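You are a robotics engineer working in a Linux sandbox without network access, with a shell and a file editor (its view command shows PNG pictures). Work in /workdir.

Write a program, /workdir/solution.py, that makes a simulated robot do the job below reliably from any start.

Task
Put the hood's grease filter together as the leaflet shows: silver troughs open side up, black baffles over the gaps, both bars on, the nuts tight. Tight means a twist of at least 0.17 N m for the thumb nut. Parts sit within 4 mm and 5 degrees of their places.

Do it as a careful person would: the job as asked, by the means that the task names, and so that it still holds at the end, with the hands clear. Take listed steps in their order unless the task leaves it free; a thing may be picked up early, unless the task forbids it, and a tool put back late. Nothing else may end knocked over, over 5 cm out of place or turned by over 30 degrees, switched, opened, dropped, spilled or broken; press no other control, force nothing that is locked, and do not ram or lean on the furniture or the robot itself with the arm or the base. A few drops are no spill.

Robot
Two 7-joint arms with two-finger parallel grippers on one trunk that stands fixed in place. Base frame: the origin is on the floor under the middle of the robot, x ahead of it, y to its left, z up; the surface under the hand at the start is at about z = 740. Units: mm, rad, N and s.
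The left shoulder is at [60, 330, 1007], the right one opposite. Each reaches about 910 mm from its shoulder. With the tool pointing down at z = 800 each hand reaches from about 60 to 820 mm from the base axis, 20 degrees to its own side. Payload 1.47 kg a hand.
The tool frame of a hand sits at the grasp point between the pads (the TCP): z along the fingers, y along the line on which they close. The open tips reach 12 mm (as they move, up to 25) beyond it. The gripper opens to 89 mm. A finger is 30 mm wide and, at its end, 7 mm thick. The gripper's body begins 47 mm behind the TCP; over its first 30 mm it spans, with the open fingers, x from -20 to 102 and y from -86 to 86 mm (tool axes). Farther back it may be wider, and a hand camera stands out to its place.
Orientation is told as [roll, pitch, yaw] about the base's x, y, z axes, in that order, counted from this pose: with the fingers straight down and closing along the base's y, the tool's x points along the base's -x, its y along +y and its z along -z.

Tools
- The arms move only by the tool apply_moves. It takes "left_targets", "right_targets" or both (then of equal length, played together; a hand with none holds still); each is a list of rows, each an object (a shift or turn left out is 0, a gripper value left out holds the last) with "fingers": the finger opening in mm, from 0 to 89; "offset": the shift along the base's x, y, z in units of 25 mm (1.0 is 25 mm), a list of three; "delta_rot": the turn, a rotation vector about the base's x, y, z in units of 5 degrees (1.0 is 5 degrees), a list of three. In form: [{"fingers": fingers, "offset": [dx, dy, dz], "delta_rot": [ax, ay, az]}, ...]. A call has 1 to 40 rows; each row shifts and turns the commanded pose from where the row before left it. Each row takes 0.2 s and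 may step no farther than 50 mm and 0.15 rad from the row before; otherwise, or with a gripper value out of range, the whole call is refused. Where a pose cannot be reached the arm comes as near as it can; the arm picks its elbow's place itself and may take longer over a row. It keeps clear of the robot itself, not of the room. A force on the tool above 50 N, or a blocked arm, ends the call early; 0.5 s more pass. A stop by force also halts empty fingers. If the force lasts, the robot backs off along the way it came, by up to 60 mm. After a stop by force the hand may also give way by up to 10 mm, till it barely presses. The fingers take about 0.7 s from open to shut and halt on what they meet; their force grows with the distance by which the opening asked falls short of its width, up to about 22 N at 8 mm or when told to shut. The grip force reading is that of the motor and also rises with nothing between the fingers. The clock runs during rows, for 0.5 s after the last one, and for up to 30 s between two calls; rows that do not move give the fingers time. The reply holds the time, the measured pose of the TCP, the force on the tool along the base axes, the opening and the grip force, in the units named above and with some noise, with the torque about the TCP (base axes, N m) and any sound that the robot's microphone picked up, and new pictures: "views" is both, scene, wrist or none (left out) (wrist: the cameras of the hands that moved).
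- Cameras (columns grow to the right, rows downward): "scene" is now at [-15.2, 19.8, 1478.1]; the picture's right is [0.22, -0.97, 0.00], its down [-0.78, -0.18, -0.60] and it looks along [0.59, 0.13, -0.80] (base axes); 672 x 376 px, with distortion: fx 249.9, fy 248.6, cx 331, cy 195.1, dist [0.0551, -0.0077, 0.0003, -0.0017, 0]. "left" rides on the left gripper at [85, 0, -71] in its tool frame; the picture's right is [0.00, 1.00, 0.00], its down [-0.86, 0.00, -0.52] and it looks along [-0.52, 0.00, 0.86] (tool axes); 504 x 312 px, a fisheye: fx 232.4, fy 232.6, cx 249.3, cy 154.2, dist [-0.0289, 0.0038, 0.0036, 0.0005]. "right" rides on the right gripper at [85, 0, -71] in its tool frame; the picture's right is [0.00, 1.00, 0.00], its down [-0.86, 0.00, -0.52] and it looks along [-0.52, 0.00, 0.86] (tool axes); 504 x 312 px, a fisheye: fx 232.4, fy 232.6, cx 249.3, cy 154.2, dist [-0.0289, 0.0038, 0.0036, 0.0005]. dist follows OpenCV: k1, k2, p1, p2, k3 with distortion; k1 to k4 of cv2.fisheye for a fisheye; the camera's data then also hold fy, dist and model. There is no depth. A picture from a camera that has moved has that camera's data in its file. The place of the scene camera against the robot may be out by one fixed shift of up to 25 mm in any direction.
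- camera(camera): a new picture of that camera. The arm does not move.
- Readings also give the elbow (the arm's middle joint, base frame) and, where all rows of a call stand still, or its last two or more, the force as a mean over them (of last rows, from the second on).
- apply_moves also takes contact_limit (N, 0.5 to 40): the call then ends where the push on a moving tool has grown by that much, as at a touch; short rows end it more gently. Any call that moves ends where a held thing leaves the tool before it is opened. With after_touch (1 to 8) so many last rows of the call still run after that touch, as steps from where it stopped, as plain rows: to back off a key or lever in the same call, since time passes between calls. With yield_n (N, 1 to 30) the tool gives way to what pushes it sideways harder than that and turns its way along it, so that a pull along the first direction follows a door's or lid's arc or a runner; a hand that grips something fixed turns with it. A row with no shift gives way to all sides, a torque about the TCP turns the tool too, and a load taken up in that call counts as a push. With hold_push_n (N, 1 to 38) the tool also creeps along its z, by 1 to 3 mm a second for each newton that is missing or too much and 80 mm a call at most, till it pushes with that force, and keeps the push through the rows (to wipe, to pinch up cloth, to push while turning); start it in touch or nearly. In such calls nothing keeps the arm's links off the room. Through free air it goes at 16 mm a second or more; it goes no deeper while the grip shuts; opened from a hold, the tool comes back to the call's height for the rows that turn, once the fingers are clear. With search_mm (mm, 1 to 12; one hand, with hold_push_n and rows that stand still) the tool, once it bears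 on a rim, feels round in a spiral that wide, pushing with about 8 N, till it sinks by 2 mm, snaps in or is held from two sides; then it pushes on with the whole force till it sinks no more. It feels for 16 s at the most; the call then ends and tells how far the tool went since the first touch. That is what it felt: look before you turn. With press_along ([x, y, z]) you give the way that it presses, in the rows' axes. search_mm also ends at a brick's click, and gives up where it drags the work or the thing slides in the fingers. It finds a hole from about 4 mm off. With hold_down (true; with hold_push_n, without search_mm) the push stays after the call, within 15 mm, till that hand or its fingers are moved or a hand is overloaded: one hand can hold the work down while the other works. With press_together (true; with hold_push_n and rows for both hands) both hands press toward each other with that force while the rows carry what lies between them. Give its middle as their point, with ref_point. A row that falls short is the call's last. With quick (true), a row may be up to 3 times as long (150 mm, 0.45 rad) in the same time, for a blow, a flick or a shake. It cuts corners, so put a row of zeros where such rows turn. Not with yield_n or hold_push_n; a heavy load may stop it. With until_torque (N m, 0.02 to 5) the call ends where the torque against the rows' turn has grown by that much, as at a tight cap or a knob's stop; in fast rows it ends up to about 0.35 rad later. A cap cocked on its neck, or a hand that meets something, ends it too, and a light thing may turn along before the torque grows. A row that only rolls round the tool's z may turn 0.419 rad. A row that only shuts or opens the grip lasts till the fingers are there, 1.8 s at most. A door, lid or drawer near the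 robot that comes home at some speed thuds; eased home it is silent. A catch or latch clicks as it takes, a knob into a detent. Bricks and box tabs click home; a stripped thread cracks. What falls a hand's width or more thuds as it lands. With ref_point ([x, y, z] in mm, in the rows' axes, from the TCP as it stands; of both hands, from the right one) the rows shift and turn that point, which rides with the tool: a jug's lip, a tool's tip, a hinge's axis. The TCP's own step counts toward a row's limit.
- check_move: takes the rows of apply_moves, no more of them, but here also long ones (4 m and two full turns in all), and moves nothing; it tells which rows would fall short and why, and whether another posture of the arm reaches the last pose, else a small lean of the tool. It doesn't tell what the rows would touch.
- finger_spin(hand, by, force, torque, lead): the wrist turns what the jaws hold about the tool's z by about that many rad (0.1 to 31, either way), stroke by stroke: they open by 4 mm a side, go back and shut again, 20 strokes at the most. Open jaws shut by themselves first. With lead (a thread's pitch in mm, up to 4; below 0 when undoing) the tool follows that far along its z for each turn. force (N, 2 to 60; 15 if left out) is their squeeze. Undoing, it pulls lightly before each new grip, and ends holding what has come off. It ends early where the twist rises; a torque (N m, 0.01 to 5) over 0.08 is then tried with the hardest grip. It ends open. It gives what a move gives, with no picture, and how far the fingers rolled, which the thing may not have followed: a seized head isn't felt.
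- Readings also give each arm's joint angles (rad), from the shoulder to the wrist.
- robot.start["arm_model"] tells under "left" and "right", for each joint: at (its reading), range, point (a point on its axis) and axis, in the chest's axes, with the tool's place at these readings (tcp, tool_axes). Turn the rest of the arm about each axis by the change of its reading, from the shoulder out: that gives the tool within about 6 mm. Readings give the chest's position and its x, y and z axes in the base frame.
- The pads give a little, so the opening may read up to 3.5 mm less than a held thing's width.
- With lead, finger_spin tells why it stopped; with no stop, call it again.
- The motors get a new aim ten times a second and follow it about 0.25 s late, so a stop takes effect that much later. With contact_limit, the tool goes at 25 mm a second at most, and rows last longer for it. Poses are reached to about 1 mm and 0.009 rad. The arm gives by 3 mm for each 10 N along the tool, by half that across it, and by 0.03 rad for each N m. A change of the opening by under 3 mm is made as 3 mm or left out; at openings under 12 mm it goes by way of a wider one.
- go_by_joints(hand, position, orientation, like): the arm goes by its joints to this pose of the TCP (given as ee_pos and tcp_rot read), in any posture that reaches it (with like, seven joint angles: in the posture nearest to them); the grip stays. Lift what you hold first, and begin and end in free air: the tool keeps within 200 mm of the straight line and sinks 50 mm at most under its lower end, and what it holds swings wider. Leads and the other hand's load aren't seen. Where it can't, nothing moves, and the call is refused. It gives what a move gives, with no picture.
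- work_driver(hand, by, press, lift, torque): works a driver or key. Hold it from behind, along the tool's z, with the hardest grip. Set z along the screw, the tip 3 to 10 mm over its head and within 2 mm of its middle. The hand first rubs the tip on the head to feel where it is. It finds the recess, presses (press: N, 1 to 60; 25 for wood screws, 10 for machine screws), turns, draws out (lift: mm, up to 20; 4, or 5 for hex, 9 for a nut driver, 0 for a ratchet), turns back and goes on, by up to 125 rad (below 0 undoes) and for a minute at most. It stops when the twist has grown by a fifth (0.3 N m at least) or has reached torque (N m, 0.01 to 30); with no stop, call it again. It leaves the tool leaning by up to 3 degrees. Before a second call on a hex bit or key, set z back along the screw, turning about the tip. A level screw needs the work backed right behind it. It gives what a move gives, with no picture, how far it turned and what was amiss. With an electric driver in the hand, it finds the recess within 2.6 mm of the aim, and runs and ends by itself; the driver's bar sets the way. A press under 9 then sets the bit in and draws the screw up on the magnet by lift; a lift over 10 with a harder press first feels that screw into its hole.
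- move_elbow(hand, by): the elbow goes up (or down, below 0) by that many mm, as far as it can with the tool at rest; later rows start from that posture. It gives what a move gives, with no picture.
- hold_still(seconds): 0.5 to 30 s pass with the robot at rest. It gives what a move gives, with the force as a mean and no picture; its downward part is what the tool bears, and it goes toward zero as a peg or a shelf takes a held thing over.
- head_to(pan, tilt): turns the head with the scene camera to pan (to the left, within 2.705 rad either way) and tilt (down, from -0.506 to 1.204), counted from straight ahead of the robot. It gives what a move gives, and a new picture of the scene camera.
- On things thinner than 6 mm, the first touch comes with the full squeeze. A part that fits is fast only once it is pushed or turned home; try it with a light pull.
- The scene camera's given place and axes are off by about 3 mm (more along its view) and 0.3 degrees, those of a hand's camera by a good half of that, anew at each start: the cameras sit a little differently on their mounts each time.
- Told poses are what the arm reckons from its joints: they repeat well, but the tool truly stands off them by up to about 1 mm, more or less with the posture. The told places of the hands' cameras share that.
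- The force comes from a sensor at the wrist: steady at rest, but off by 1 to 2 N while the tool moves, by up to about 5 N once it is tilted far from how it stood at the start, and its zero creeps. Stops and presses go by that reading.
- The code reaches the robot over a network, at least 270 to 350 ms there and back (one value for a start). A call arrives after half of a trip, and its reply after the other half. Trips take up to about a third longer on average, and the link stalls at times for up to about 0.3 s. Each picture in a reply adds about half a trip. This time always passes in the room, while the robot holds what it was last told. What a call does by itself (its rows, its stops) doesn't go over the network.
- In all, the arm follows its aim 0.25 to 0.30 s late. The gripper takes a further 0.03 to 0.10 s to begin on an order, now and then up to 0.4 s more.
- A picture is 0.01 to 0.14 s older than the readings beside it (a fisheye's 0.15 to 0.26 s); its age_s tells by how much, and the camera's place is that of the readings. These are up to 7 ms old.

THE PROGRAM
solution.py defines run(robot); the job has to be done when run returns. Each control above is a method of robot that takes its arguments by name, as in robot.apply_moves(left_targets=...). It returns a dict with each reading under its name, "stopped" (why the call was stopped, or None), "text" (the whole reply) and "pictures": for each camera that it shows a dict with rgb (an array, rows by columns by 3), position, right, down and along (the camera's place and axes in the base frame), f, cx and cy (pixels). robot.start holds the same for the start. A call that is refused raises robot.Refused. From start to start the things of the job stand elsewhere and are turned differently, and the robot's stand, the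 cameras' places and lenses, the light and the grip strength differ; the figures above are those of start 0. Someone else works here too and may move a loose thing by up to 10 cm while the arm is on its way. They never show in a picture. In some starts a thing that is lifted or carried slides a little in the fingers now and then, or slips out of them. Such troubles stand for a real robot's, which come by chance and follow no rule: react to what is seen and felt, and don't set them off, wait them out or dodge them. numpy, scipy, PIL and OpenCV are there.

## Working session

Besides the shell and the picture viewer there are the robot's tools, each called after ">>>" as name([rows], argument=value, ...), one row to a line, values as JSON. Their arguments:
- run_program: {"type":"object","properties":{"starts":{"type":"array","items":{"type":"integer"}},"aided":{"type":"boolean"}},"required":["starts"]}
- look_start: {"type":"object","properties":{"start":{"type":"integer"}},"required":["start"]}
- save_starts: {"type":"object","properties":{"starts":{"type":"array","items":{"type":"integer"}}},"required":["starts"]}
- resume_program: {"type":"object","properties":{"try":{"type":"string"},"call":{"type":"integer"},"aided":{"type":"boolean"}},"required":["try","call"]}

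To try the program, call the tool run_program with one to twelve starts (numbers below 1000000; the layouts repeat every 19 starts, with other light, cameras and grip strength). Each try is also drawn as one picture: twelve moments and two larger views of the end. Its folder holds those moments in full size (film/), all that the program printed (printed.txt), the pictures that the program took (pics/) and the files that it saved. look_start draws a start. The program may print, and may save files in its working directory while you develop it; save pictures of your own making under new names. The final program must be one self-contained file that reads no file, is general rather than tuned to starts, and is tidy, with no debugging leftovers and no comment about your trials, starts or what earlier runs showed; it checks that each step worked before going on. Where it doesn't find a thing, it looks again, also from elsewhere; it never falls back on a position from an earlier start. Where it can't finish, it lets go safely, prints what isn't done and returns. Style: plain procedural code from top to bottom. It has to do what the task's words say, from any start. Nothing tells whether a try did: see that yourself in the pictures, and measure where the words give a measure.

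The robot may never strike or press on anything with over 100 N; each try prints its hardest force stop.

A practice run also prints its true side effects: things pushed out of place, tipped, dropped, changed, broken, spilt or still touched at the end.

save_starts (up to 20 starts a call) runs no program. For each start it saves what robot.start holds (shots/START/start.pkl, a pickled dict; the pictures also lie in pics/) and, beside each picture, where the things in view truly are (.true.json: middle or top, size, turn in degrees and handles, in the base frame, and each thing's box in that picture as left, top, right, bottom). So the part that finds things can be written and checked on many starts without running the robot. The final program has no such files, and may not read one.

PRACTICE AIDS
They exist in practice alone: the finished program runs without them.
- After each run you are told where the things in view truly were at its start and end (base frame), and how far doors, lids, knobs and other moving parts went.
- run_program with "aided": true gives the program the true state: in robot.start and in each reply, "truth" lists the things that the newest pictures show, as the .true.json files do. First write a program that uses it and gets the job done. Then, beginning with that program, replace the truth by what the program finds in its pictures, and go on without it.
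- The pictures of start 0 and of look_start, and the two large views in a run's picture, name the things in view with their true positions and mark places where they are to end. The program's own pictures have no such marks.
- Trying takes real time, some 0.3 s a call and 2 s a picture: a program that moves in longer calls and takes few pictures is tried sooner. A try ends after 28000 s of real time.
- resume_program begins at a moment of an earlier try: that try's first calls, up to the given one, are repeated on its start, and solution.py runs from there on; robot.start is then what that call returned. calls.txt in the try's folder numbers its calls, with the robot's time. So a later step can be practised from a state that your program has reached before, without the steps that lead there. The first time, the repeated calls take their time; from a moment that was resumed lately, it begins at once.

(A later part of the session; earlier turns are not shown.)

```bash
cd /workdir && sed -n 330,780p solution.py
```

```text
def brass_of(log):
    return log[..., 1] - log[..., 2] - 1.6 * wood_of(log)


# ---------------------------------------------------------------- fitting a shape to the edges in pictures

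def visible_edges(view, kind, pose, others):
    """The part's edge points that this view shows, and where in the picture."""
    edges = edges_from(kind, (inverse(pose) @ view.camera)[:3, 3])
    points = carry(pose, edges[:, :3])
    places = project(view, points)
    keep = in_sight(view, places)
    for other in others:
        if keep.any() and apart(other.pose, pose) < 300:
            local = inverse(other.pose)
            keep[keep] = ~blocked(carry(local, points[keep]), (local @ view.camera)[:3, 3], other.boxes)
    return edges[keep], places[keep]


def edge_profiles(view, kind, pose, others, reach):
    """Across each visible edge point: the picture's edges nearby, and how the point moves with the pose."""
    edges, places = visible_edges(view, kind, pose, others)
    if len(edges) < 4:
        return None
    points = edges[:, :3]
    to_camera = inverse(view.camera) @ pose
    slopes = np.stack([pixels(view, carry(to_camera, points + step)) - places for step in 0.1 * np.eye(3)], -1) / 0.1
    along = unit(np.einsum("nij,nj->ni", slopes, edges[:, 3:]))
    across = along[:, ::-1] * (1, -1)
    pull = np.einsum("ni,nij->nj", across, slopes)
    steps = np.arange(-reach - 1, reach + 1.1, 0.5)
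    strip = sum(sample(view.log, places[:, None] + steps[:, None] * across[:, None] + k * along[:, None],
                       cv2.INTER_CUBIC) for k in (-3, -1.5, 0, 1.5, 3)) / 5
    contrast = np.sqrt(((strip[:, 2:] - strip[:, :-2]) ** 2).mean(2))
    before, middle, after = contrast[:, :-2], contrast[:, 1:-1], contrast[:, 2:]
    peak = (middle > before) & (middle >= after)
    offset = steps[2:-2] + peak * 0.25 * (before - after) / np.minimum(before - 2 * middle + after, -1e-9)
    return SimpleNamespace(offset=offset, strength=peak * middle ** 2 / (middle ** 2 + view.faint ** 2),
                           motion=np.hstack([pull, np.radians(np.cross(points, pull))]))


def all_profiles(views, kind, pose, others, reach):
    found = [p for p in (edge_profiles(view, kind, pose, others, reach) for view in views) if p]
    if not found:
        return None
    return SimpleNamespace(**{key: np.vstack([vars(p)[key] for p in found]) for key in vars(found[0])})


def attraction(profiles, moved, blur):
    """For each edge point: how far off the picture's edge lies, its weight, and how well they agree."""
    miss = profiles.offset - moved[:, None]
    match = profiles.strength * np.exp(-miss ** 2 / (2 * blur ** 2))
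    total = match.sum(1)
    return (match * miss).sum(1) / (total + 1e-9), total / (total + 0.15), match.max(1)


def best_jump(profiles, freedom, reach):
    """The change of pose, among many tried, that lays the most edge points on edges."""
    blur = np.exp(-np.arange(-8, 9) ** 2 / (2 * 2.6 ** 2)).astype(np.float32)
    table = cv2.filter2D(profiles.strength.astype(np.float32), -1, blur[None], borderType=cv2.BORDER_CONSTANT)
    table = np.pad(np.minimum(table, 1), ((0, 0), (1, 1)), constant_values=0.15)
    random = np.random.default_rng(0)
    rows = np.arange(0, len(table), 1 + len(table) // 500)
    best = np.zeros((1, 6))
    for spread in (1.0, 0.5, 0.25, 0.12):
        scatter = random.normal(size=(800, 6)) * freedom * spread
        tries = np.vstack([best, np.repeat(best, 800 // len(best), 0) + scatter])
        columns = np.clip(np.round(2 * (tries @ profiles.motion[rows].T + reach) + 1), 0, table.shape[1] - 1)
        merit = table[rows, columns.astype(int)].mean(1) - 0.003 * ((tries / freedom) ** 2).sum(1)
        best = tries[np.argsort(-merit)[:8]]
    return best[0]


def fit(kind, pose, views, freedom, others=(), reach=10):
    """The pose near the given one that matches the pictures best, with the share of edges that agree.

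    freedom gives the expected error along and about the part's own axes (mm, degrees)."""
    freedom = np.maximum(np.array(freedom, float), 1e-4)
    profiles = all_profiles(views, kind, pose, others, reach)
    if profiles is None:
        return pose, 0.0
    change = best_jump(profiles, freedom, reach)
    for blurs in ((1.6, 1.6, 1.2, 1.2), (1.0, 1.0, 0.8, 0.8)):
        profiles = all_profiles(views, kind, pose @ nudge(change), others, 4)
        if profiles is None:
            return pose, 0.0
        step = np.zeros(6)
        for blur in blurs:
            miss, weight, _ = attraction(profiles, profiles.motion @ step, blur)
            weighted = profiles.motion.T * weight * min(1.0, 60 / len(weight))
            step += np.linalg.solve(weighted @ profiles.motion + np.diag(freedom ** -2),
                                    weighted @ miss - (change + step) / freedom ** 2)
        change = change + step
    return pose @ nudge(change), float(attraction(profiles, profiles.motion @ step, 1.0)[2].mean())


def best_fit(kind, starts, views, freedom, others=(), reach=10):
    return max((fit(kind, start, views, freedom, others, reach) for start in starts), key=lambda result: result[1])


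def calibrate(views, frame):
    """How the camera sits on its mount, from views of the frame with the wrist turned differently."""
    freedom = np.array([5, 5, 0.1, 0.05, 0.05, 2] + [2.5, 2.5, 3] + [0.17] * 3)
    seen = [fit("frame", frame, [view], (4, 4, 3, 0, 0, 0.7), reach=14)[0] for view in views]
    matrix = np.vstack([np.hstack([frame[:3, :2], -view.told[:3, :3]]) for view in views])
    first = np.linalg.lstsq(matrix, np.hstack([(pose - frame)[:3, 3] for pose in seen]), rcond=None)[0]
    change = np.r_[first[:2], 0, 0, 0, np.median([yaw_of(inverse(frame) @ pose) for pose in seen]), first[2:], 0, 0, 0]
    for blur in (2, 1.5, 1.2, 1, 1, 0.8):
        pose = frame @ nudge(change[:6])
        matrix, pull = np.diag(freedom ** -2), -change / freedom ** 2
        for view in views:
            view.camera = view.told @ nudge(change[6:])
            profiles = edge_profiles(view, "frame", pose, (), 5)
            local = inverse(pose) @ view.camera
            as_frame = [local @ nudge(-0.01 * step) @ inverse(local) for step in np.eye(6)]
            as_frame = np.array([np.r_[m[:3, 3], turn_of(m)] / 0.01 for m in as_frame])
            motion = np.hstack([profiles.motion, profiles.motion @ as_frame.T])
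            miss, weight, _ = attraction(profiles, np.zeros(len(motion)), blur)
            matrix += 0.2 * (motion.T * weight) @ motion
            pull += 0.2 * (motion.T * weight) @ miss
        change += np.linalg.solve(matrix, pull)
    return nudge(change[6:]), frame @ nudge(change[:6])


# ---------------------------------------------------------------- searching pictures for the parts

CELL = 2.0


def grid_of(x_range, y_range):
    return np.dstack(np.meshgrid(np.arange(*x_range, CELL), np.arange(*y_range, CELL), indexing="ij"))


def overhead(views, grid, z):
    """The views laid onto a level plane: colour, and edges as complex numbers of twice their direction."""
    points = np.dstack([grid, np.full(grid.shape[:2], z)])
    edges, colour, total = 0, 0, 1e-6
    for view in views:
        places, distance = project(view, points), np.linalg.norm(points - view.camera[:3, 3], axis=2)
        weight = sample(view.open, places, cv2.INTER_NEAREST) * (250 * (view.camera[2, 3] - z) / distance ** 2) ** 2
        image = sample(view.log, places)
        along = cv2.Sobel(image, -1, 1, 0, scale=0.25) - 1j * cv2.Sobel(image, -1, 0, 1, scale=0.25)
        edges = edges + weight * (along ** 2).mean(2) / ((abs(along) ** 2).mean(2) + 0.04 ** 2)
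        colour, total = colour + weight[..., None] * image, total + weight
    return SimpleNamespace(grid=grid, z=z, edges=edges / (total + 0.03), seen=total > 0.03,
                           log=colour / total[..., None])


def peaks(merit, spacing, least, count):
    """The cells of the best local maxima."""
    merit = merit.astype(np.float32)
    cells = np.argwhere((merit >= cv2.dilate(merit, np.ones((spacing, spacing), np.uint8))) & (merit > least))
    return sorted(map(tuple, cells), key=lambda cell: -merit[cell])[:count]


def sweep(maps, kind, height, count):
    """The poses at which the part's edges of this height lie best on the edges of the maps."""
    edges = SHAPES[kind].edges
    edges = edges[(np.abs(edges[:, 2] - height) < 1.5) & (edges[:, 5] == 0)]
    rows, columns = maps[0].edges.shape
    size = [fft.next_fast_len(n + 90) for n in (rows, columns)]
    spectra = [fft.fft2(cv2.GaussianBlur(m.edges.real, (0, 0), 0.7) + 1j * cv2.GaussianBlur(m.edges.imag, (0, 0), 0.7),
                        size).astype(np.complex64) for m in maps]
    best, choice = np.zeros((rows, columns)), np.zeros((rows, columns, 2))
    for yaw in np.arange(0, 180, 2.0):
        spin = np.exp(1j * np.radians(yaw))
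        points = (edges[:, 0] + 1j * edges[:, 1]) * spin / CELL
        stencil = np.zeros(size, np.complex64)
        np.add.at(stencil, (np.round(points.real).astype(int), np.round(points.imag).astype(int)),
                  ((edges[:, 3] + 1j * edges[:, 4]) * spin) ** 2 / len(edges))
        stencil = fft.fft2(stencil).conj()
        for plane, spectrum in zip(maps, spectra):
            merit = fft.ifft2(spectrum * stencil).real[:rows, :columns]
            choice[merit > best] = yaw, plane.z - height
            best = np.maximum(best, merit)
    return [(best[cell], shift(*maps[0].grid[cell], choice[cell][1]) @ turn(z=choice[cell][0]))
            for cell in peaks(best, 9, 0.15, count)]


def nearest(views, pose, count):
    return sorted(views, key=lambda view: apart(view.camera, pose))[:count]


def colours(views, pose, points):
    """The logarithms of red, green and blue at those points of a part that the views show."""
    found = []
    for view in views:
        places = project(view, carry(pose, points))
        found.append(sample(view.log, places[None])[0][in_sight(view, places)])
    return np.vstack(found)


def finish(views, form, pose):
    """How far a long part's surface looks like wood, and how bright it is against its surroundings."""
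    length, width = SHAPES[form].size[:2] / 2
    top = {"trough": 7, "baffle": 14, "sidelong": 30, "bar": 5}[form]
    start = 40 if form == "bar" else 0
    inside = colours(views, pose, np.vstack([line((a * start, 5 * b, top), (a * (length - 18), 5 * b, top))[:, :3]
                                             for a, b in SIGNS]))
    around = colours(views, pose, np.vstack([line((0, b * (width + 15), 0), (a * length, b * (width + 15), 0))[:, :3]
                                             for a, b in SIGNS]))
    if min(len(inside), len(around)) < 10:
        return 1.0, 0.0
    return np.median(wood_of(inside)), np.median(inside[:, 0]) - np.percentile(around[:, 0], 70)


def footprint(part, margin=0.0):
    """The outline of a part from above."""
    length, width, height = SHAPES[part.form].size
    corners = carry(part.pose, [(a * (length / 2 + margin), b * (width / 2 + margin), z)
                                for a, b in SIGNS for z in (0, height)])
    return cv2.convexHull(corners[:, :2].astype(np.float32))


def overlap(a, b, margin=0.0):
    return cv2.intersectConvexConvex(footprint(a, margin), footprint(b))[0] > 0


def identify(views, pose, freedom, others=()):
    """The trough or baffle near this pose: the black one shows its back and the silver one its inside."""
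    fits = {kind: fit(kind, pose, views, freedom, others) for kind in ("trough", "baffle")}
    form = max(fits, key=lambda kind: fits[kind][1])
    wood, brightness = finish(views, form, fits[form][0])
    kind = "trough" if brightness + 2 * (fits["trough"][1] - fits["baffle"][1]) > -0.7 else "baffle"
    return thing(kind, fits[kind][0], fits[kind][1] * (wood < 0.1))


def long_parts(views, maps):
    """Everything in the maps that may be a trough, a baffle or a bar."""
    found = []
    for merit, pose in sweep(maps[1:], "baffle", 14, 100):
        part = identify(nearest(views, pose, 4), pose, (5, 2, 4, 6, 1.5, 1))
        part.score += merit - 0.6
        found.append(part)
    for merit, pose in sweep(maps[3:], "sidelong", 30, 40):
        near = nearest(views, pose, 4)
        pose, score = fit("sidelong", pose, near, (5, 2, 4, 2, 2, 1))
        wood, brightness = finish(near, "sidelong", pose)
        kind = "trough" if brightness > -0.72 else "baffle"
        found.append(thing(kind, pose, (score + merit - 0.75) * (wood < 0.1), form="sidelong"))
    for merit, pose in sweep(maps[:-1], "bar", 5, 12):
        near = nearest(views, pose, 4)
        pose, score = fit("bar", pose, near, (5, 2, 4, 2, 1, 1))
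        found.append(thing("bar", pose, (score + merit - 0.6) * (finish(near, "bar", pose)[0] < 0.1)))
    return found


def brass_spots(maps):
    """Everything in the maps that may be a nut."""
    brass = np.array([cv2.blur(brass_of(m.log) * m.seen, (7, 7)) for m in maps])
    return [thing("nut", shift(*maps[0].grid[cell], maps[brass[(..., *cell)].argmax()].z - NUT_MIDDLE),
                  min(3 * brass.max(0)[cell], 0.9)) for cell in peaks(brass.max(0), 11, 0.1, 25)]


def nut_middle(views, guess):
    """The point near the guess at which all views show a disc of brass, and how full that disc is."""
    points = np.stack(np.meshgrid(*[np.arange(-15.0, 16)] * 3), -1).reshape(31, -1, 3) + guess
    total = 0
    for view in views:
        radius = view.focal[0] * 11.5 / np.linalg.norm(view.camera[:3, 3] - guess)
        half = int(radius) + 1
        disc = (np.hypot(*np.mgrid[-half:half + 1, -half:half + 1]) < radius).astype(np.float32)
        brass = np.clip(brass_of(view.log) / 0.15, 0, 1) * view.open
        total = total + sample(cv2.filter2D(brass, -1, disc / disc.sum()), project(view, points))
    weight = np.maximum(total - 0.93 * total.max(), 1e-9)
    return (points * weight[..., None]).sum((0, 1)) / weight.sum(), total.max() / len(views)


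def fit_nut(views, middle):
    """The pose of a nut that may stand, lean or lie in any direction."""
    starts = [shift(*middle) @ turn(z=360 * k / count) @ turn(y=tilt) @ shift(z=-NUT_MIDDLE)
              for tilt, count in ((0, 1), (25, 6), (48, 10), (90, 14), (140, 6), (180, 1)) for k in range(count)]
    pose = best_fit("nut", starts, views, (1, 1, 1, 12, 12, 0), reach=7)[0]
    return fit("nut", pose, views, (1, 1, 1, 4, 4, 0), reach=5)[0]


def find_leaflet(views):
    """The leaflet leans back behind the work; it stands where the views agree on its print."""
    across = np.arange(-450, 550, 3.0)
    sheet = np.concatenate(np.meshgrid(0.0, across, np.arange(0, 240, 3.0)), 1).transpose(0, 2, 1)
    best = (0.0, shift(1100, 0, TABLE))
    for x in range(700, 1000, 5):
        prints, masks = [], []
        for view in views:
            places = project(view, carry(shift(x, 0, TABLE) @ turn(y=30), sheet))
            grey = sample(view.log, places).mean(2)
            masks.append(cv2.erode(sample(view.open, places, cv2.INTER_NEAREST), np.ones((7, 7))))
            prints.append((cv2.GaussianBlur(grey, (0, 0), 1) - cv2.GaussianBlur(grey, (0, 0), 4)) * masks[-1])
        power = np.square(prints).sum(0)
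        shared, whole = (np.convolve(a.sum(1), np.ones(140), "same")
                         for a in (np.sum(prints, 0) ** 2 - power, power * (np.sum(masks, 0) - 1.0)))
        top = shared >= shared.max() - 0.01 * abs(shared.max())
        agreement = shared.max() / (whole[top].mean() + 1e-9)
        if agreement > best[0]:
            best = agreement, shift(x, across[top].mean(), TABLE)
    return thing("leaflet", best[1] @ turn(y=30), best[0], [((-3, -225, -20), (300, 225, 330))])


def find_boards(ground):
    """The wooden boards on which the parts lie."""
    wood = ((wood_of(ground.log) > 0.15) & (brass_of(ground.log) < 0.08) & ground.seen).astype(np.uint8)
    for operation, size in ((cv2.MORPH_OPEN, 3), (cv2.MORPH_CLOSE, 25), (cv2.MORPH_OPEN, 61)):
        wood = cv2.morphologyEx(wood, operation, cv2.getStructuringElement(cv2.MORPH_ELLIPSE, (size, size)))
    boards = []
    for outline in cv2.findContours(wood, cv2.RETR_EXTERNAL, cv2.CHAIN_APPROX_NONE)[0]:
        points = ground.grid[outline[:, 0, 1], outline[:, 0, 0]]
        middle, (length, width), yaw = cv2.minAreaRect(points.astype(np.float32))
        boards.append(thing("board", shift(*middle, TABLE) @ turn(z=yaw),
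                            boxes=[((-length / 2, -width / 2, 0), (length / 2, width / 2, BOARD))]))
    return boards


def bare_spots(ground, margin):
    """The points of the map around which the table top is plain."""
    plain = ground.seen & (np.abs(wood_of(ground.log)) < 0.12) & (cv2.blur(np.abs(ground.edges), (3, 3)) < 0.28)
    return cv2.distanceTransform(np.pad(plain, 1).astype(np.uint8), cv2.DIST_L2, 5)[1:-1, 1:-1] * CELL > margin


# ---------------------------------------------------------------- moving the arms

def tool_pose(job, hand):
    pose = shift(*job.reading[hand + "_ee_pos"])
    pose[:3, :3] = Rotation.from_euler("xyz", job.reading[hand + "_tcp_rot"]).as_matrix()
    return pose @ FINGERS_DOWN


def opening(job, hand):
    return job.reading[hand + "_gripper_width"]


def upright(x, y, z, yaw):
    """The tool's pose with its fingers straight down."""
    return shift(x, y, z) @ turn(z=yaw) @ FINGERS_DOWN


def lean_and_yaw(hand, tool):
    """A tool's orientation as a lean after a yaw, the yaw counted within the range of the wrist."""
    axis = np.cross(UP, -tool[:3, 2])
    lean = unit(axis) * np.degrees(np.arctan2(np.linalg.norm(axis), -tool[2, 2]))
    yaw = yaw_of(turn(*-lean) @ tool @ FINGERS_DOWN)
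    return lean, SIDE[hand] * ((SIDE[hand] * yaw + 25) % 360 - 25)


def wrist_strain(hand, tool):
    """By how many degrees the yaw lies outside the middle of the wrist's range."""
    return max(0.0, abs(SIDE[hand] * lean_and_yaw(hand, tool)[1] - 135) - 90)


def facing(hand, pose):
    """A long part's pose, taken from the end that suits the wrist."""
    return min(pose, pose @ turn(z=180), key=lambda way: wrist_strain(hand, way @ FINGERS_DOWN))


def shoulder(hand):
    return shift(60, 330 * SIDE[hand], 1007)


def stretch(hand, tool):
    """The distance from the shoulder to the wrist that this pose needs; the arm gives 649 mm."""
    to_shoulder = shoulder(hand)[:3, 3] - carry(tool, (0, 0, -247))
    along = to_shoulder @ tool[:3, 2]
    return float(np.hypot(along, np.linalg.norm(to_shoulder - along * tool[:3, 2]) - 76))


def leaned(job, hand, tool, pivot):
    """The pose leaned about the pivot as little as needed to be in reach and clear of the leaflet."""
    axis = np.cross(unit((pivot - shoulder(hand)[:3, 3]) * (1, 1, 0)), UP) * np.sign(stretch(hand, tool) - LEAST_REACH)
    for angle in np.arange(0, 56, 1.5):
        pose = shift(*pivot) @ turn(*axis * angle) @ shift(*-pivot) @ tool
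        if LEAST_REACH <= stretch(hand, pose) <= FULL_REACH and clearance(carry(pose, BODY), [job.leaflet]) > 12:
            return pose, angle
    return None, None


def drawn_in(hand, tool):
    """The pose shifted toward the shoulder by as much as it lies out of reach."""
    inward = unit((shoulder(hand) - tool)[:3, 3] * (1, 1, 0))
    return shift(*max(0.0, stretch(hand, tool) - FULL_REACH) * inward) @ tool


def aloft(tool):
    """The pose raised until all of the gripper is above everything that lies on the table."""
    return shift(z=max(0.0, TABLE + 63 - carry(tool, gripper_points(60))[:, 2].min())) @ tool


def row(start, end):
    return {"offset": ((end[:3, 3] - start[:3, 3]) / 25).tolist(),
            "delta_rot": (turn_of(end @ inverse(start)) / 5).tolist()}


def rows_through(hand, poses, step, degrees=7.5):
    """Rows that lead the tool through the poses in straight lines."""
    rows = []
    for start, end in zip(poses, poses[1:]):
        (lean0, yaw0), (lean1, yaw1) = lean_and_yaw(hand, start), lean_and_yaw(hand, end)
        way = end[:3, 3] - start[:3, 3]
        count = int(max(np.linalg.norm(way) / step, (abs(yaw1 - yaw0) + np.linalg.norm(lean1 - lean0)) / degrees)) + 1
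        between = [shift(*start[:3, 3] + s * way) @ turn(*lean0 + s * (lean1 - lean0))
                   @ turn(z=yaw0 + s * (yaw1 - yaw0)) @ FINGERS_DOWN for s in np.linspace(0, 1, count + 1)]
        rows += [row(a, b) for a, b in zip(between, between[1:])]
    return rows


def in_reach(job, hand, tool):
    rows = rows_through(hand, [aloft(tool_pose(job, hand)), aloft(tool), tool], 100, 20)
    return "every row is in reach" in job.robot.check_move(**{hand + "_targets": rows})


def play(job, hand, rows):
    """Run the rows through free air."""
    for first in range(0, len(rows), 40):
        job.reading = job.robot.apply_moves(**{hand + "_targets": rows[first:first + 40]})
        if job.reading["stopped"]:
            raise Setback(f"the {hand} arm was stopped: {job.reading['stopped']}")


def feel(job, hand, way, limit, step=4.0):
    """Shift the tool slowly until it meets a push of so many newtons; tell whether it met one."""
    count = min(40, int(np.linalg.norm(way) / step) + 1)
    rows = [{"offset": (np.array(way) / count / 25).tolist()}] * count
    job.reading = job.robot.apply_moves(**{hand + "_targets": rows}, contact_limit=limit)
    return bool(job.reading["stopped"])


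def lift(job, hand, height):
    count = int(height / 15) + 1
    play(job, hand, [{"offset": [0, 0, height / count / 25]}] * count)


def unwind(job, hand):
    """Roll the wrist back to the middle of its range."""
    angle = SIDE[hand] * np.degrees(1.0 + job.reading[hand + "_joint angles"][6])
    count = int(abs(angle) / 8) + 1
    play(job, hand, [{"delta_rot": (tool_pose(job, hand)[:3, 2] * angle / count / 5).tolist()}] * count)


def swing_to(job, hand, tool, posture):
    """Go to the pose by the joints, which end as near to this posture as they can."""
    orientation = Rotation.from_matrix((tool @ FINGERS_DOWN)[:3, :3]).as_euler("xyz")
    job.reading = job.robot.go_by_joints(hand=hand, position=tool[:3, 3].tolist(), orientation=orientation.tolist(),
                                         like=posture)
    if job.reading["stopped"]:
        raise Setback(f"the {hand} arm was stopped: {job.reading['stopped']}")


def bend_elbow(job, hand):
    """An elbow that has gone past straight cannot draw the hand back, so bend it by its joints."""
    joints = list(job.reading[hand + "_joint angles"])
    if joints[3] < STRAIGHT_ELBOW:
        tool = tool_pose(job, hand)
        swing_to(job, hand, shift(*20 * unit((shoulder(hand) - tool)[:3, 3])) @ tool, joints[:3] + [1.0] + joints[4:])
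```

```bash
cd /workdir && sed -n 780,1240p solution.py
```

```text
        swing_to(job, hand, shift(*20 * unit((shoulder(hand) - tool)[:3, 3])) @ tool, joints[:3] + [1.0] + joints[4:])


def home(hand):
    return upright(400, 400 * SIDE[hand], 1000, 90 * SIDE[hand])


def pose_at(job, hand, joints):
    """The tool's pose at these joint angles."""
    model = job.robot.start["arm_model"][hand]
    pose = shift(*model["tcp"])
    pose[:3, :3] = np.transpose(model["tool_axes"])
    for angle, at, point, axis in reversed(list(zip(joints, model["at"], model["point"], model["axis"]))):
        pose = shift(*point) @ turn(*np.degrees(angle - at) * np.array(axis)) @ inverse(shift(*point)) @ pose
    return shift(*job.reading["chest position"]) @ pose


def unfold(job, hand):
    """Lead the joints toward the home posture in short steps, by a way that keeps the gripper in free air."""
    def danger(joints):
        x, y, z = carry(pose_at(job, hand, joints), BODY).T
        return max(TABLE + 160 - z.min(), 160 - x.min(), x.max() - 720, abs(SIDE[hand] * y - 330).max() - 300, 0) ** 2

    start = np.array(job.reading[hand + "_joint angles"])
    between = job.random.normal((start + HOME_POSTURE) / 2, np.abs(HOME_POSTURE - start) / 3 + 0.2, (60, 7))
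    ways = [np.vstack([np.linspace(start, joints, 6)[1:], np.linspace(joints, HOME_POSTURE, 6)[1:]])
            for joints in np.clip(between, [-2.9, -1.8, -2.9, 0.6, -2.9, -1.5, -2.9], [2.9, 1.8, *[2.9] * 5])]
    for joints in min(ways, key=lambda way: sum(map(danger, way)) + 100 * np.ptp(way, axis=0).sum()):
        swing_to(job, hand, pose_at(job, hand, joints), joints.tolist())


def go_home(job, hand):
    """Bring the arm by its joints to its side of the table, in a posture from which the wrist can turn both ways."""
    headroom = TABLE + 150 - tool_pose(job, hand)[2, 3]
    if headroom > 0:
        lift(job, hand, headroom)
    for _ in range(5):
        with suppress(job.robot.Refused):
            swing_to(job, hand, home(hand), HOME_POSTURE)
            return
        with suppress(job.robot.Refused):
            unfold(job, hand)
    raise Setback(f"the {hand} arm does not unfold")


def rise(job, hand):
    """Lift the hand clear of the work, and mend the posture if the elbow or the wrist has folded the wrong way."""
    height = (aloft(tool_pose(job, hand)) - tool_pose(job, hand))[2, 3]
    if height > 2:
        lift(job, hand, height)
    bend_elbow(job, hand)
    if job.reading[hand + "_joint angles"][5] < 0:
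        go_home(job, hand)


def set_fingers(job, hand, width):
    play(job, hand, [{"fingers": float(min(width, 89))}, {}])


def cross_to(job, hand, tool, fingers=None):
    """Go straight through free air; tell whether the tool arrived."""
    rows = rows_through(hand, [tool_pose(job, hand), tool], 30)
    if fingers is not None:
        rows[0]["fingers"] = float(fingers)
        rows += [{}] * (3 - len(rows))
    play(job, hand, rows)
    error = inverse(tool) @ tool_pose(job, hand)
    return np.linalg.norm(error[:3, 3]) < 12 and np.linalg.norm(turn_of(error)) < 6


def park(job, hand):
    rise(job, hand)
    cross_to(job, hand, home(hand))
    go_home(job, hand)


def travel(job, hand, tool, fingers=None):
    """Go up and across to above the pose. One hand works at a time while the other waits at its side."""
    if apart(tool_pose(job, OTHER[hand]), home(OTHER[hand])) > 10:
        park(job, OTHER[hand])
    job.hand = hand
    rise(job, hand)
    goal = drawn_in(hand, aloft(tool))
    if not cross_to(job, hand, goal, fingers):
        go_home(job, hand)
        if not cross_to(job, hand, goal, fingers):
            raise Setback(f"the {hand} arm does not get where it is sent")


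def look(job, hand):
    reply = job.robot.camera(camera=hand)
    return make_view(reply["pictures"][hand], opening(job, hand), job.mount_error[hand], job.white[hand])


def look_from(job, hand, tools, target, fingers=None):
    """Views of the target from as near to these poses as the arm can come."""
    views = []
    for tool in tools:
        tool = leaned(job, hand, tool, target[:3, 3])[0]
        if tool is not None:
            travel(job, hand, tool, None if views else fingers)
            views.append(look(job, hand))
    if not views:
        raise Setback("there is no place to look from")
    return views


def aim(job, hand, hold, goal):
    """Bring what rides at hold on the tool to the goal, taking out ever smaller shares of the arm's scatter."""
    for share in (1, 0.7, 0.4):
        rows = rows_through(hand, [tool_pose(job, hand), goal @ inverse(hold)], 15)
        play(job, hand, [{key: [share * value for value in values] for key, values in step.items()} for step in rows])
        error = inverse(goal) @ tool_pose(job, hand) @ hold
        if np.hypot(*error[:2, 3]) < 0.4 and np.linalg.norm(turn_of(error)) < 0.4:
            break
    if np.linalg.norm(error[:3, 3]) > 5:
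        raise Setback(f"the {hand} arm falls short of its aim")


def rub(job, hand, steps):
    """Shift the tool step by step while it presses down lightly."""
    rows = [{"offset": (np.array(step) / 25).tolist()} for step in steps]
    job.reading = job.robot.apply_moves(**{hand + "_targets": rows}, hold_push_n=3)


def stir(job, hand):
    """Rub the held part in a small spiral on the edge that it has caught on, so that it slips in."""
    count = np.arange(37)
    path = 2 * np.minimum(count / 30, (36 - count) / 4).clip(0, 1) * np.exp(2j * np.pi * count / 9)
    rub(job, hand, [(step.real, step.imag, 0) for step in np.diff(path)])


# ---------------------------------------------------------------- knowing where things are

def seated(job):
    return [thing(kind, job.frame.pose @ PLACES[kind][number]) for kind, number in job.filled]


def everything(job, but=None):
    return [other for other in (job.frame, *seated(job), *job.loose) if other is not but]


def empty_places(job, kind):
    return [number for number in range(len(PLACES[kind])) if (kind, number) not in job.filled]


def forget(job, part):
    job.loose = [other for other in job.loose if other is not part]


def same_thing(a, b):
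    """Whether two findings rest on the same marks in the pictures."""
    if (a.kind == "nut") != (b.kind == "nut"):
        return False
    if a.kind == "nut":
        return apart(a.pose, b.pose) < 20
    return abs(a.pose[:3, 0] @ b.pose[:3, 0]) > 0.985 and overlap(a, b, -8)


def sunk(job, part):
    """Whether a finding lies within the frame's walls or a part that is fitted, where nothing loose can be."""
    short = 8 if part.form == "sidelong" else 22
    return (part.kind != "nut" and clearance(spine(part.form, part.pose, short), [job.frame]) == 0
            or any(same_thing(part, other) and apart(part.pose, other.pose) < 100
                   and part.pose[2, 3] < other.pose[2, 3] + 8 for other in seated(job)))


def unlikeliness(job, form, pose, views, others):
    """A fit counts for less if it reaches into the table or a board, and the more of its edges are hidden."""
    points = spine(form, pose @ shift(z=-5), 10)
    buried = points[:, 2].min() < TABLE or clearance(points, job.boards) == 0
    shown, whole = (sum(len(visible_edges(view, form, pose, screen)[0]) for view in views) for screen in (others, ()))
    return 0.1 * buried + 0.6 * (1 - shown / (whole + 1)) ** 2


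def doubts_about(job, pose):
    """How often a step has gone wrong at this spot."""
    return sum(apart(pose, other) < 20 for other in job.doubts)


def pick_out(job, found):
    """The most credible findings, as many of each kind as are not yet in the frame."""
    def credit(part):
        crossed = any(overlap(part, other, -2) for other in everything(job) if "nut" not in (part.kind, other.kind))
        return part.score - 0.25 * crossed - 0.6 * sunk(job, part) - 0.15 * doubts_about(job, part.pose)

    job.loose = []
    while True:
        found = [part for part in found if part.score > 0.35 and not any(same_thing(part, other) for other in job.loose)
                 and sum(other.kind == part.kind for other in job.loose) < len(empty_places(job, part.kind))]
        if not found:
            return
        job.loose.append(max(found, key=credit))


def survey(job, attempt):
    """Look over the whole table with both hands, from other points at each attempt."""
    ahead, aside = ((0, 0), (25, 45), (-30, -45))[attempt % 3]
    views = []
    for hand in sorted(SIDE, key=lambda hand: hand != job.hand):
        own = []
        for x, y in ((520, 480), (680, 390), (520, 260), (680, 130), (520, 0)):
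            travel(job, hand, upright(x + ahead, (y + aside) * SIDE[hand], 950, 90 * SIDE[hand]), None if own else 89)
            own.append(look(job, hand))
        job.white[hand] = white_of(own)
        for view in own:
            view.log = balanced(view.rgb, job.white[hand])
        views += own
    take_stock(job, views)


def on_table(job, point, margin=35):
    """Whether a point lies over the stretch of table in front of the leaflet, so far from its near edge."""
    x, y = point[:2] - job.leaflet.pose[:2, 3]
    return x > margin - 595 and abs(y) < 600 and clearance(point[None], [job.leaflet]) > 5


def take_stock(job, views):
    grid = grid_of((150, 1000), (-680, 760))
    maps = [overhead(views, grid, TABLE + height) for height in (5, 14, 23, 32, 41)]
    if job.leaflet is None or job.leaflet.score < 0.8:
        job.leaflet = max(filter(None, (job.leaflet, find_leaflet(views))), key=lambda leaflet: leaflet.score)
    job.boards = find_boards(maps[0])
    job.bare = SimpleNamespace(grid=grid, mask=bare_spots(overhead(views, grid, TABLE), 28))
    frames = []
    for merit, pose in sweep(maps[2:3], "frame", 23, 6):
        if job.frame and pose[:3, 0] @ job.frame.pose[:3, 0] < 0:
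            pose = pose @ turn(z=180)
        if on_table(job, pose[:3, 3]):
            pose, score = fit("frame", pose, nearest(views, pose, 4), (3, 3, 0, 0, 0, 1))
            frames.append(thing("frame", pose, score + merit))
    if not frames:
        raise Setback("the frame is not in sight")
    job.frame = max(frames, key=lambda frame: frame.score)
    found = long_parts(views, maps) + brass_spots(maps[1:])
    pick_out(job, [part for part in found if on_table(job, part.pose[:3, 3], 0)])


def calibrate_cameras(job):
    for hand in sorted(SIDE, key=lambda hand: hand != job.hand):
        if hand not in job.calibrated:
            x, y = job.frame.pose[:2, 3]
            tools = [upright(min(x, 620), y, TABLE + 110, SIDE[hand] * yaw) for yaw in (60, 150, 240)]
            views = look_from(job, hand, tools, job.frame.pose)
            mount_error, pose = calibrate(views, job.frame.pose)
            scores = [fit("frame", pose, [view], (0.3, 0.3, 0, 0, 0, 0.1))[1] for view in views]
            if len(views) < 3 or min(scores) < 0.5:
                raise Setback("the frame is not where it was seen")
            job.mount_error[hand], job.frame.pose = mount_error, pose
            job.calibrated.add(hand)


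def refit_frame(job, views, spread, in_front=()):
    others = everything(job, but=job.frame) + list(in_front)
    pose, score = fit("frame", job.frame.pose, views, (spread, spread, 0.4, 0.04, 0.04, spread / 3), others)
    if score < 0.5:
        raise Setback("the frame is not where it was seen")
    job.frame.pose = level(pose)
    return pose


def locate(kind, pose, views, freedom, others, span):
    """Fit a long part, also at points up to span along its length, where its sides look just the same."""
    first = fit(kind, pose, views, freedom, others)
    freedom = np.minimum(np.r_[5, freedom[1:]], (5, 1, 1, 1, 0.5, 0.5))
    slid = best_fit(kind, [first[0] @ shift(way) for way in range(-span, span + 1, 12)], views, freedom, others)
    return slid if slid[1] > first[1] + 0.03 else first


def settle(job, part, views):
    """Where a part lies nearly flat on the table or a board, take that for its exact height and tilt."""
    part.flat = False
    tilt, pitch = tilt_of(part.pose), np.degrees(abs(part.pose[2, 0]))
    alone = clearance(spine(part.form, part.pose), everything(job, but=part) + job.boards, 25) == 25
    nearly_flat = tilt < 12 if part.kind == "nut" else tilt < 8 and pitch < 2 or alone and tilt < 20
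    for floor in (TABLE, TABLE + BOARD):
        if nearly_flat and abs(part.pose[2, 3] - floor) < 3.5:
            start = level(shift(*carry(part.pose, (0, 0, 10))) @ turn(z=yaw_of(part.pose)), floor)
            part.pose = fit(part.form, start, views, (1.5, 1, 0, 0, 0, 0.5), everything(job, but=part))[0]
            part.flat = True


def fit_long_part(job, part, views):
    """Find out how a long part lies: it may lean on something, stand on its side or be upside down."""
    others, top = everything(job, but=part), part.pose @ shift(z=SHAPES[part.form].size[2] - 7)
    findings = []
    for form in ("bar",) if part.kind == "bar" else ("trough", "baffle", "sidelong"):
        starts = [shift(z=higher) @ top @ turn(*tilt) @ shift(z=7 - SHAPES[form].size[2])
                  for higher in (0, 9, -9) for tilt in ((0, 0), (18, 0), (-18, 0), (0, 5), (0, -5))]
        fits = [fit(form, start, views, (6, 3, 3, 6, 1.5, 1.5), others) for start in starts]
        pose = max(fits, key=lambda result: result[1] - unlikeliness(job, form, result[0], views, others))[0]
        pose, score = locate(form, pose, views, (3, 1, 1, 3, 0.7, 0.7), others, 96)
        merit = score - unlikeliness(job, form, pose, views, others) + 0.06 * (form == "trough")
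        findings.append((merit, score, form, pose))
    _, part.score, part.form, part.pose = max(findings, key=lambda finding: finding[0])
    part.boxes = SHAPES[part.form].boxes
    if part.kind != "bar":
        silver = finish(views, part.form, part.pose)[1] > (-0.5 if part.form == "baffle" else -0.72)
        part.score *= silver == (part.kind == "trough")


def examine(job, hand, part):
    """Look closely at a loose part and at its neighbours."""
    expected = part.pose
    if part.kind == "nut":
        middle = carry(part.pose, (0, 0, NUT_MIDDLE))
        tools = [upright(*middle + 83 * UP, SIDE[hand] * yaw) @ shift(-15) for yaw in (250, 150, 50)]
        views = look_from(job, hand, tools, shift(*middle), 89)
        middle, part.score = nut_middle(views, nut_middle(views, middle)[0])
        part.pose = fit_nut(views, middle)
    else:
        above = facing(hand, level(part.pose, part.pose[2, 3])) @ FINGERS_DOWN
        tools = [above @ shift(*offset) for offset in ((-60, -30, -100), (0, 0, -125), (30, 35, -75))]
        views = look_from(job, hand, tools, part.pose, 89)
        fit_long_part(job, part, views)
    if part.score < 0.57 - 0.04 * doubts_about(job, part.pose) or sunk(job, part):
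        job.doubts += [part.pose, expected] if apart(part.pose, expected) > 20 else [part.pose]
        raise Setback(f"the {part.kind} is not where it was seen")
    settle(job, part, views)
    for other in job.loose:
        if other is not part and overlap(part, other, 45):
            if other.kind == "nut":
                middle, score = nut_middle(views, carry(other.pose, (0, 0, NUT_MIDDLE)))
                pose = shift(*middle - NUT_MIDDLE * UP)
            else:
                pose, score = fit(other.form, other.pose, views, (5, 2, 2, 3, 0.7, 1), everything(job, but=other))
            if score > 0.6:
                other.pose = pose


def look_at_frame(job, spread):
    hand = min(SIDE, key=lambda hand: apart(shoulder(hand), job.frame.pose) - 60 * (hand == job.hand))
    above = facing(hand, job.frame.pose) @ FINGERS_DOWN
    views = look_from(job, hand, [above @ shift(x, y, -120) for x, y in ((30, 45), (-70, -45))], job.frame.pose, 89)
    refit_frame(job, views, spread)
    return views


def check_seat(job, kind, number, views):
    """Make sure that a part sits in its place."""
    place = job.frame.pose @ PLACES[kind][number]
    others = [other for other in everything(job) if other.kind != kind or apart(other.pose, place) > 1]
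    pose, score = fit(kind, place, views, (1, 1, 2, 2, 2, 0) if kind == "nut" else (1.5, 1.5, 1.5, 1, 0.5, 0.7), others)
    error = inverse(place) @ pose
    if score < 0.5 or np.linalg.norm(error[:3, 3]) > 3.8 or tilt_of(error) > 4.5:
        job.filled.remove((kind, number))
        raise Setback(f"a {kind} does not sit in its place")


# ---------------------------------------------------------------- taking parts and setting them down

# The width between the pads, the height of the pinch on the part, how far the fingertips reach past
# it at best and at least, the pinch's offset along the part, and the height from which it is lowered.
HANDLING = {kind: SimpleNamespace(width=width, height=height, depth=depth, least=least, along=along, hover=hover)
            for kind, (width, height, depth, least, along, hover) in {
                "trough": (30, 10, 7.5, -1.5, -15, 24), "baffle": (31, 8, 5.5, -1.7, -15, 18),
                "bar": (11.5, 15, 7.5, -1, 0, 19), "nut": (24.8, NUT_MIDDLE, 4.8, -1, 0, 13),
                "sidelong": (14.4, 20, 7.5, 0, -15, 0), "frame": (23, 17, 6, 0, 0, 0)}.items()}


def usual_hold(kind):
    """A part's pose in the tool's frame when it is held for fitting."""
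    how = HANDLING[kind]
    return shift(how.along, 0, how.height - how.depth + fingertip(how.width)) @ FINGERS_DOWN


def righting_pitch(hold):
    """The pitch at which the tool comes nearest to holding the part upright, and the tilt that is left."""
    needed = np.degrees(np.arctan2(hold[0, 2], -hold[2, 2]))
    pitch = float(np.clip(needed, -25, 55))
    return pitch, abs(needed - pitch)


def pinches(job, part):
    """The ways to pinch a part: the pose between the pads, the width there, and a cost that is 0 for the usual way."""
    how = HANDLING[part.form]
    if part.kind == "nut":
        middle = shift(*carry(part.pose, (0, 0, NUT_MIDDLE)))
        if tilt_of(part.pose) < 12 or tilt_of(part.pose) > 168:
            yaws = np.arange(0, 360, 15 if part.flat else 60)
        else:
            yaws = np.degrees(np.arctan2(part.pose[1, 2], part.pose[0, 2])) + np.array([0, 180])
        return [(middle @ turn(z=yaw) @ FINGERS_DOWN @ turn(y=pitch) @ shift(x), how.width, (abs(pitch) + abs(x)) / 25)
                for yaw in yaws for pitch in ([0] if part.flat else range(-25, 56, 10)) for x in (-8, -4, 0, 4, 8)]
    if part.kind == "frame":
        ways = [(shift(132.6 * a, 0, how.height) @ turn(z=90), 4.7) for a in (1, -1)]
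        ways += [(shift(24 * a, 88.5 * b, how.height), how.width) for a, b in SIGNS]
        ways += [(place @ shift(z=15), 11.5) for place in PLACES["bar"] if not empty_places(job, "nut")]
        ways = [(part.pose @ local, width) for local, width in ways]
        return [(pose @ turn(z=flip) @ FINGERS_DOWN, width,
                 (pose[0, 3] + 4 * abs(pose[1, 3] - part.pose[1, 3])) / 50 + 8 * doubts_about(job, pose))
                for pose, width in ways for flip in (0, 180)]
    walls = [(0, how.width, 0)] + [(14.5 * side, 1, 4) for side in (1, -1) if part.form == "trough"]
    offsets = (-12, 0, 12) if part.kind == "bar" else range(-75, 76 if part.form == part.kind else 16, 15)
    return [(part.pose @ turn(z=flip) @ shift(along, across, how.height) @ FINGERS_DOWN,
             width, cost + abs(along - how.along) / 20)
            for flip in (0, 180) for along in offsets for across, width, cost in walls]


def grip_at(job, part, pinch, width):
    """The deepest grip at this pinch that keeps off the ground, with the opening that leaves the most room."""
    how = HANDLING[part.form]
    askew = abs(pinch[:3, 1] @ part.pose[:3, 2]) * width / 2
    around = everything(job) + [job.leaflet]
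    for depth in np.arange(how.depth, how.least + askew, -0.7):
        tool = pinch @ shift(z=depth - fingertip(width))
        options = []
        for gap in (13, 9, 6):
            points = carry(tool, gripper_points(width + gap))
            swept = np.vstack([points, carry(tool, gripper_points(width))])
            if min(swept[:, 2].min() - TABLE, clearance(swept, job.boards)) > 1.3:
                options.append((min(clearance(points, around), 5), width + gap))
        if options and max(options)[0] > 1.5:
            room, wide = max(options)
            return SimpleNamespace(tool=tool, width=width, wide=wide, shallow=how.depth - depth + askew, room=room)
    return None


def plan_grip(job, hand, part):
    """The best grip that the hand can reach. It is exact if the part can be fitted straight from it."""
    grips = []
    for pinch, width, cost in pinches(job, part):
        pivot = carry(part.pose, (0, 0, NUT_MIDDLE)) if part.kind == "nut" else pinch[:3, 3]
        tool, lean = leaned(job, hand, pinch @ shift(z=-20), pivot)
        grip = None if tool is None else grip_at(job, part, tool @ shift(z=20), width)
        if grip:
            grip.exact = part.flat and cost == 0 and lean == 0 and grip.shallow < 1.5
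            grip.cost = cost + lean / 5 + grip.shallow / 2 + wrist_strain(hand, grip.tool) / 25
            grip.cost -= 1.5 * grip.room + 3 * grip.exact
            if part.kind == "nut":
                hold = inverse(grip.tool) @ part.pose
                pitch, tilt = righting_pitch(hold)
                points = np.vstack([carry(hold, (0, 0, NUT_MIDDLE)), gripper_points(width)])
                heights = carry(FINGERS_DOWN @ turn(y=pitch), points)[:, 2]
                grip.cost += tilt / 4 + abs(pitch) / 25 + max(0.0, heights[0] - NUT_MIDDLE - heights[1:].min()) / 2
            grips.append(grip)
    grips.sort(key=lambda grip: grip.cost)
    return next((grip for grip in grips[:25] if in_reach(job, hand, grip.tool)), None)


def approach(job, hand, part, tool, fingers):
    """Check that the part is still there, and come in along the fingers to this pose beside it."""
    before = tool @ shift(z=-32)
    travel(job, hand, tool @ shift(z=-55), fingers)
    view = look(job, hand)
    if part.kind == "nut":
        pose, score = fit("nut", part.pose, [view], (1, 1, 1, 2, 2, 0))
    else:
        pose, score = locate(part.form, part.pose, [view], (2, 1.5, 0.5, 0.5, 0.3, 0.7), everything(job, but=part),
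                             span=0 if part.kind == "frame" else 48)
    if score < 0.45 or apart(pose, part.pose) > 5:
        raise Setback(f"the {part.kind} is no longer where it was")
    tips = shift(z=20)
    aim(job, hand, tips, before @ tips)
    feel(job, hand, (tool - before)[:3, 3], 4)
    if np.linalg.norm((tool_pose(job, hand) - tool)[:3, 3]) > 3.5:
        job.doubts.append(part.pose)
        raise Setback(f"the fingers met something on their way to the {part.kind}")


def close_on(job, hand, part, grip):
```

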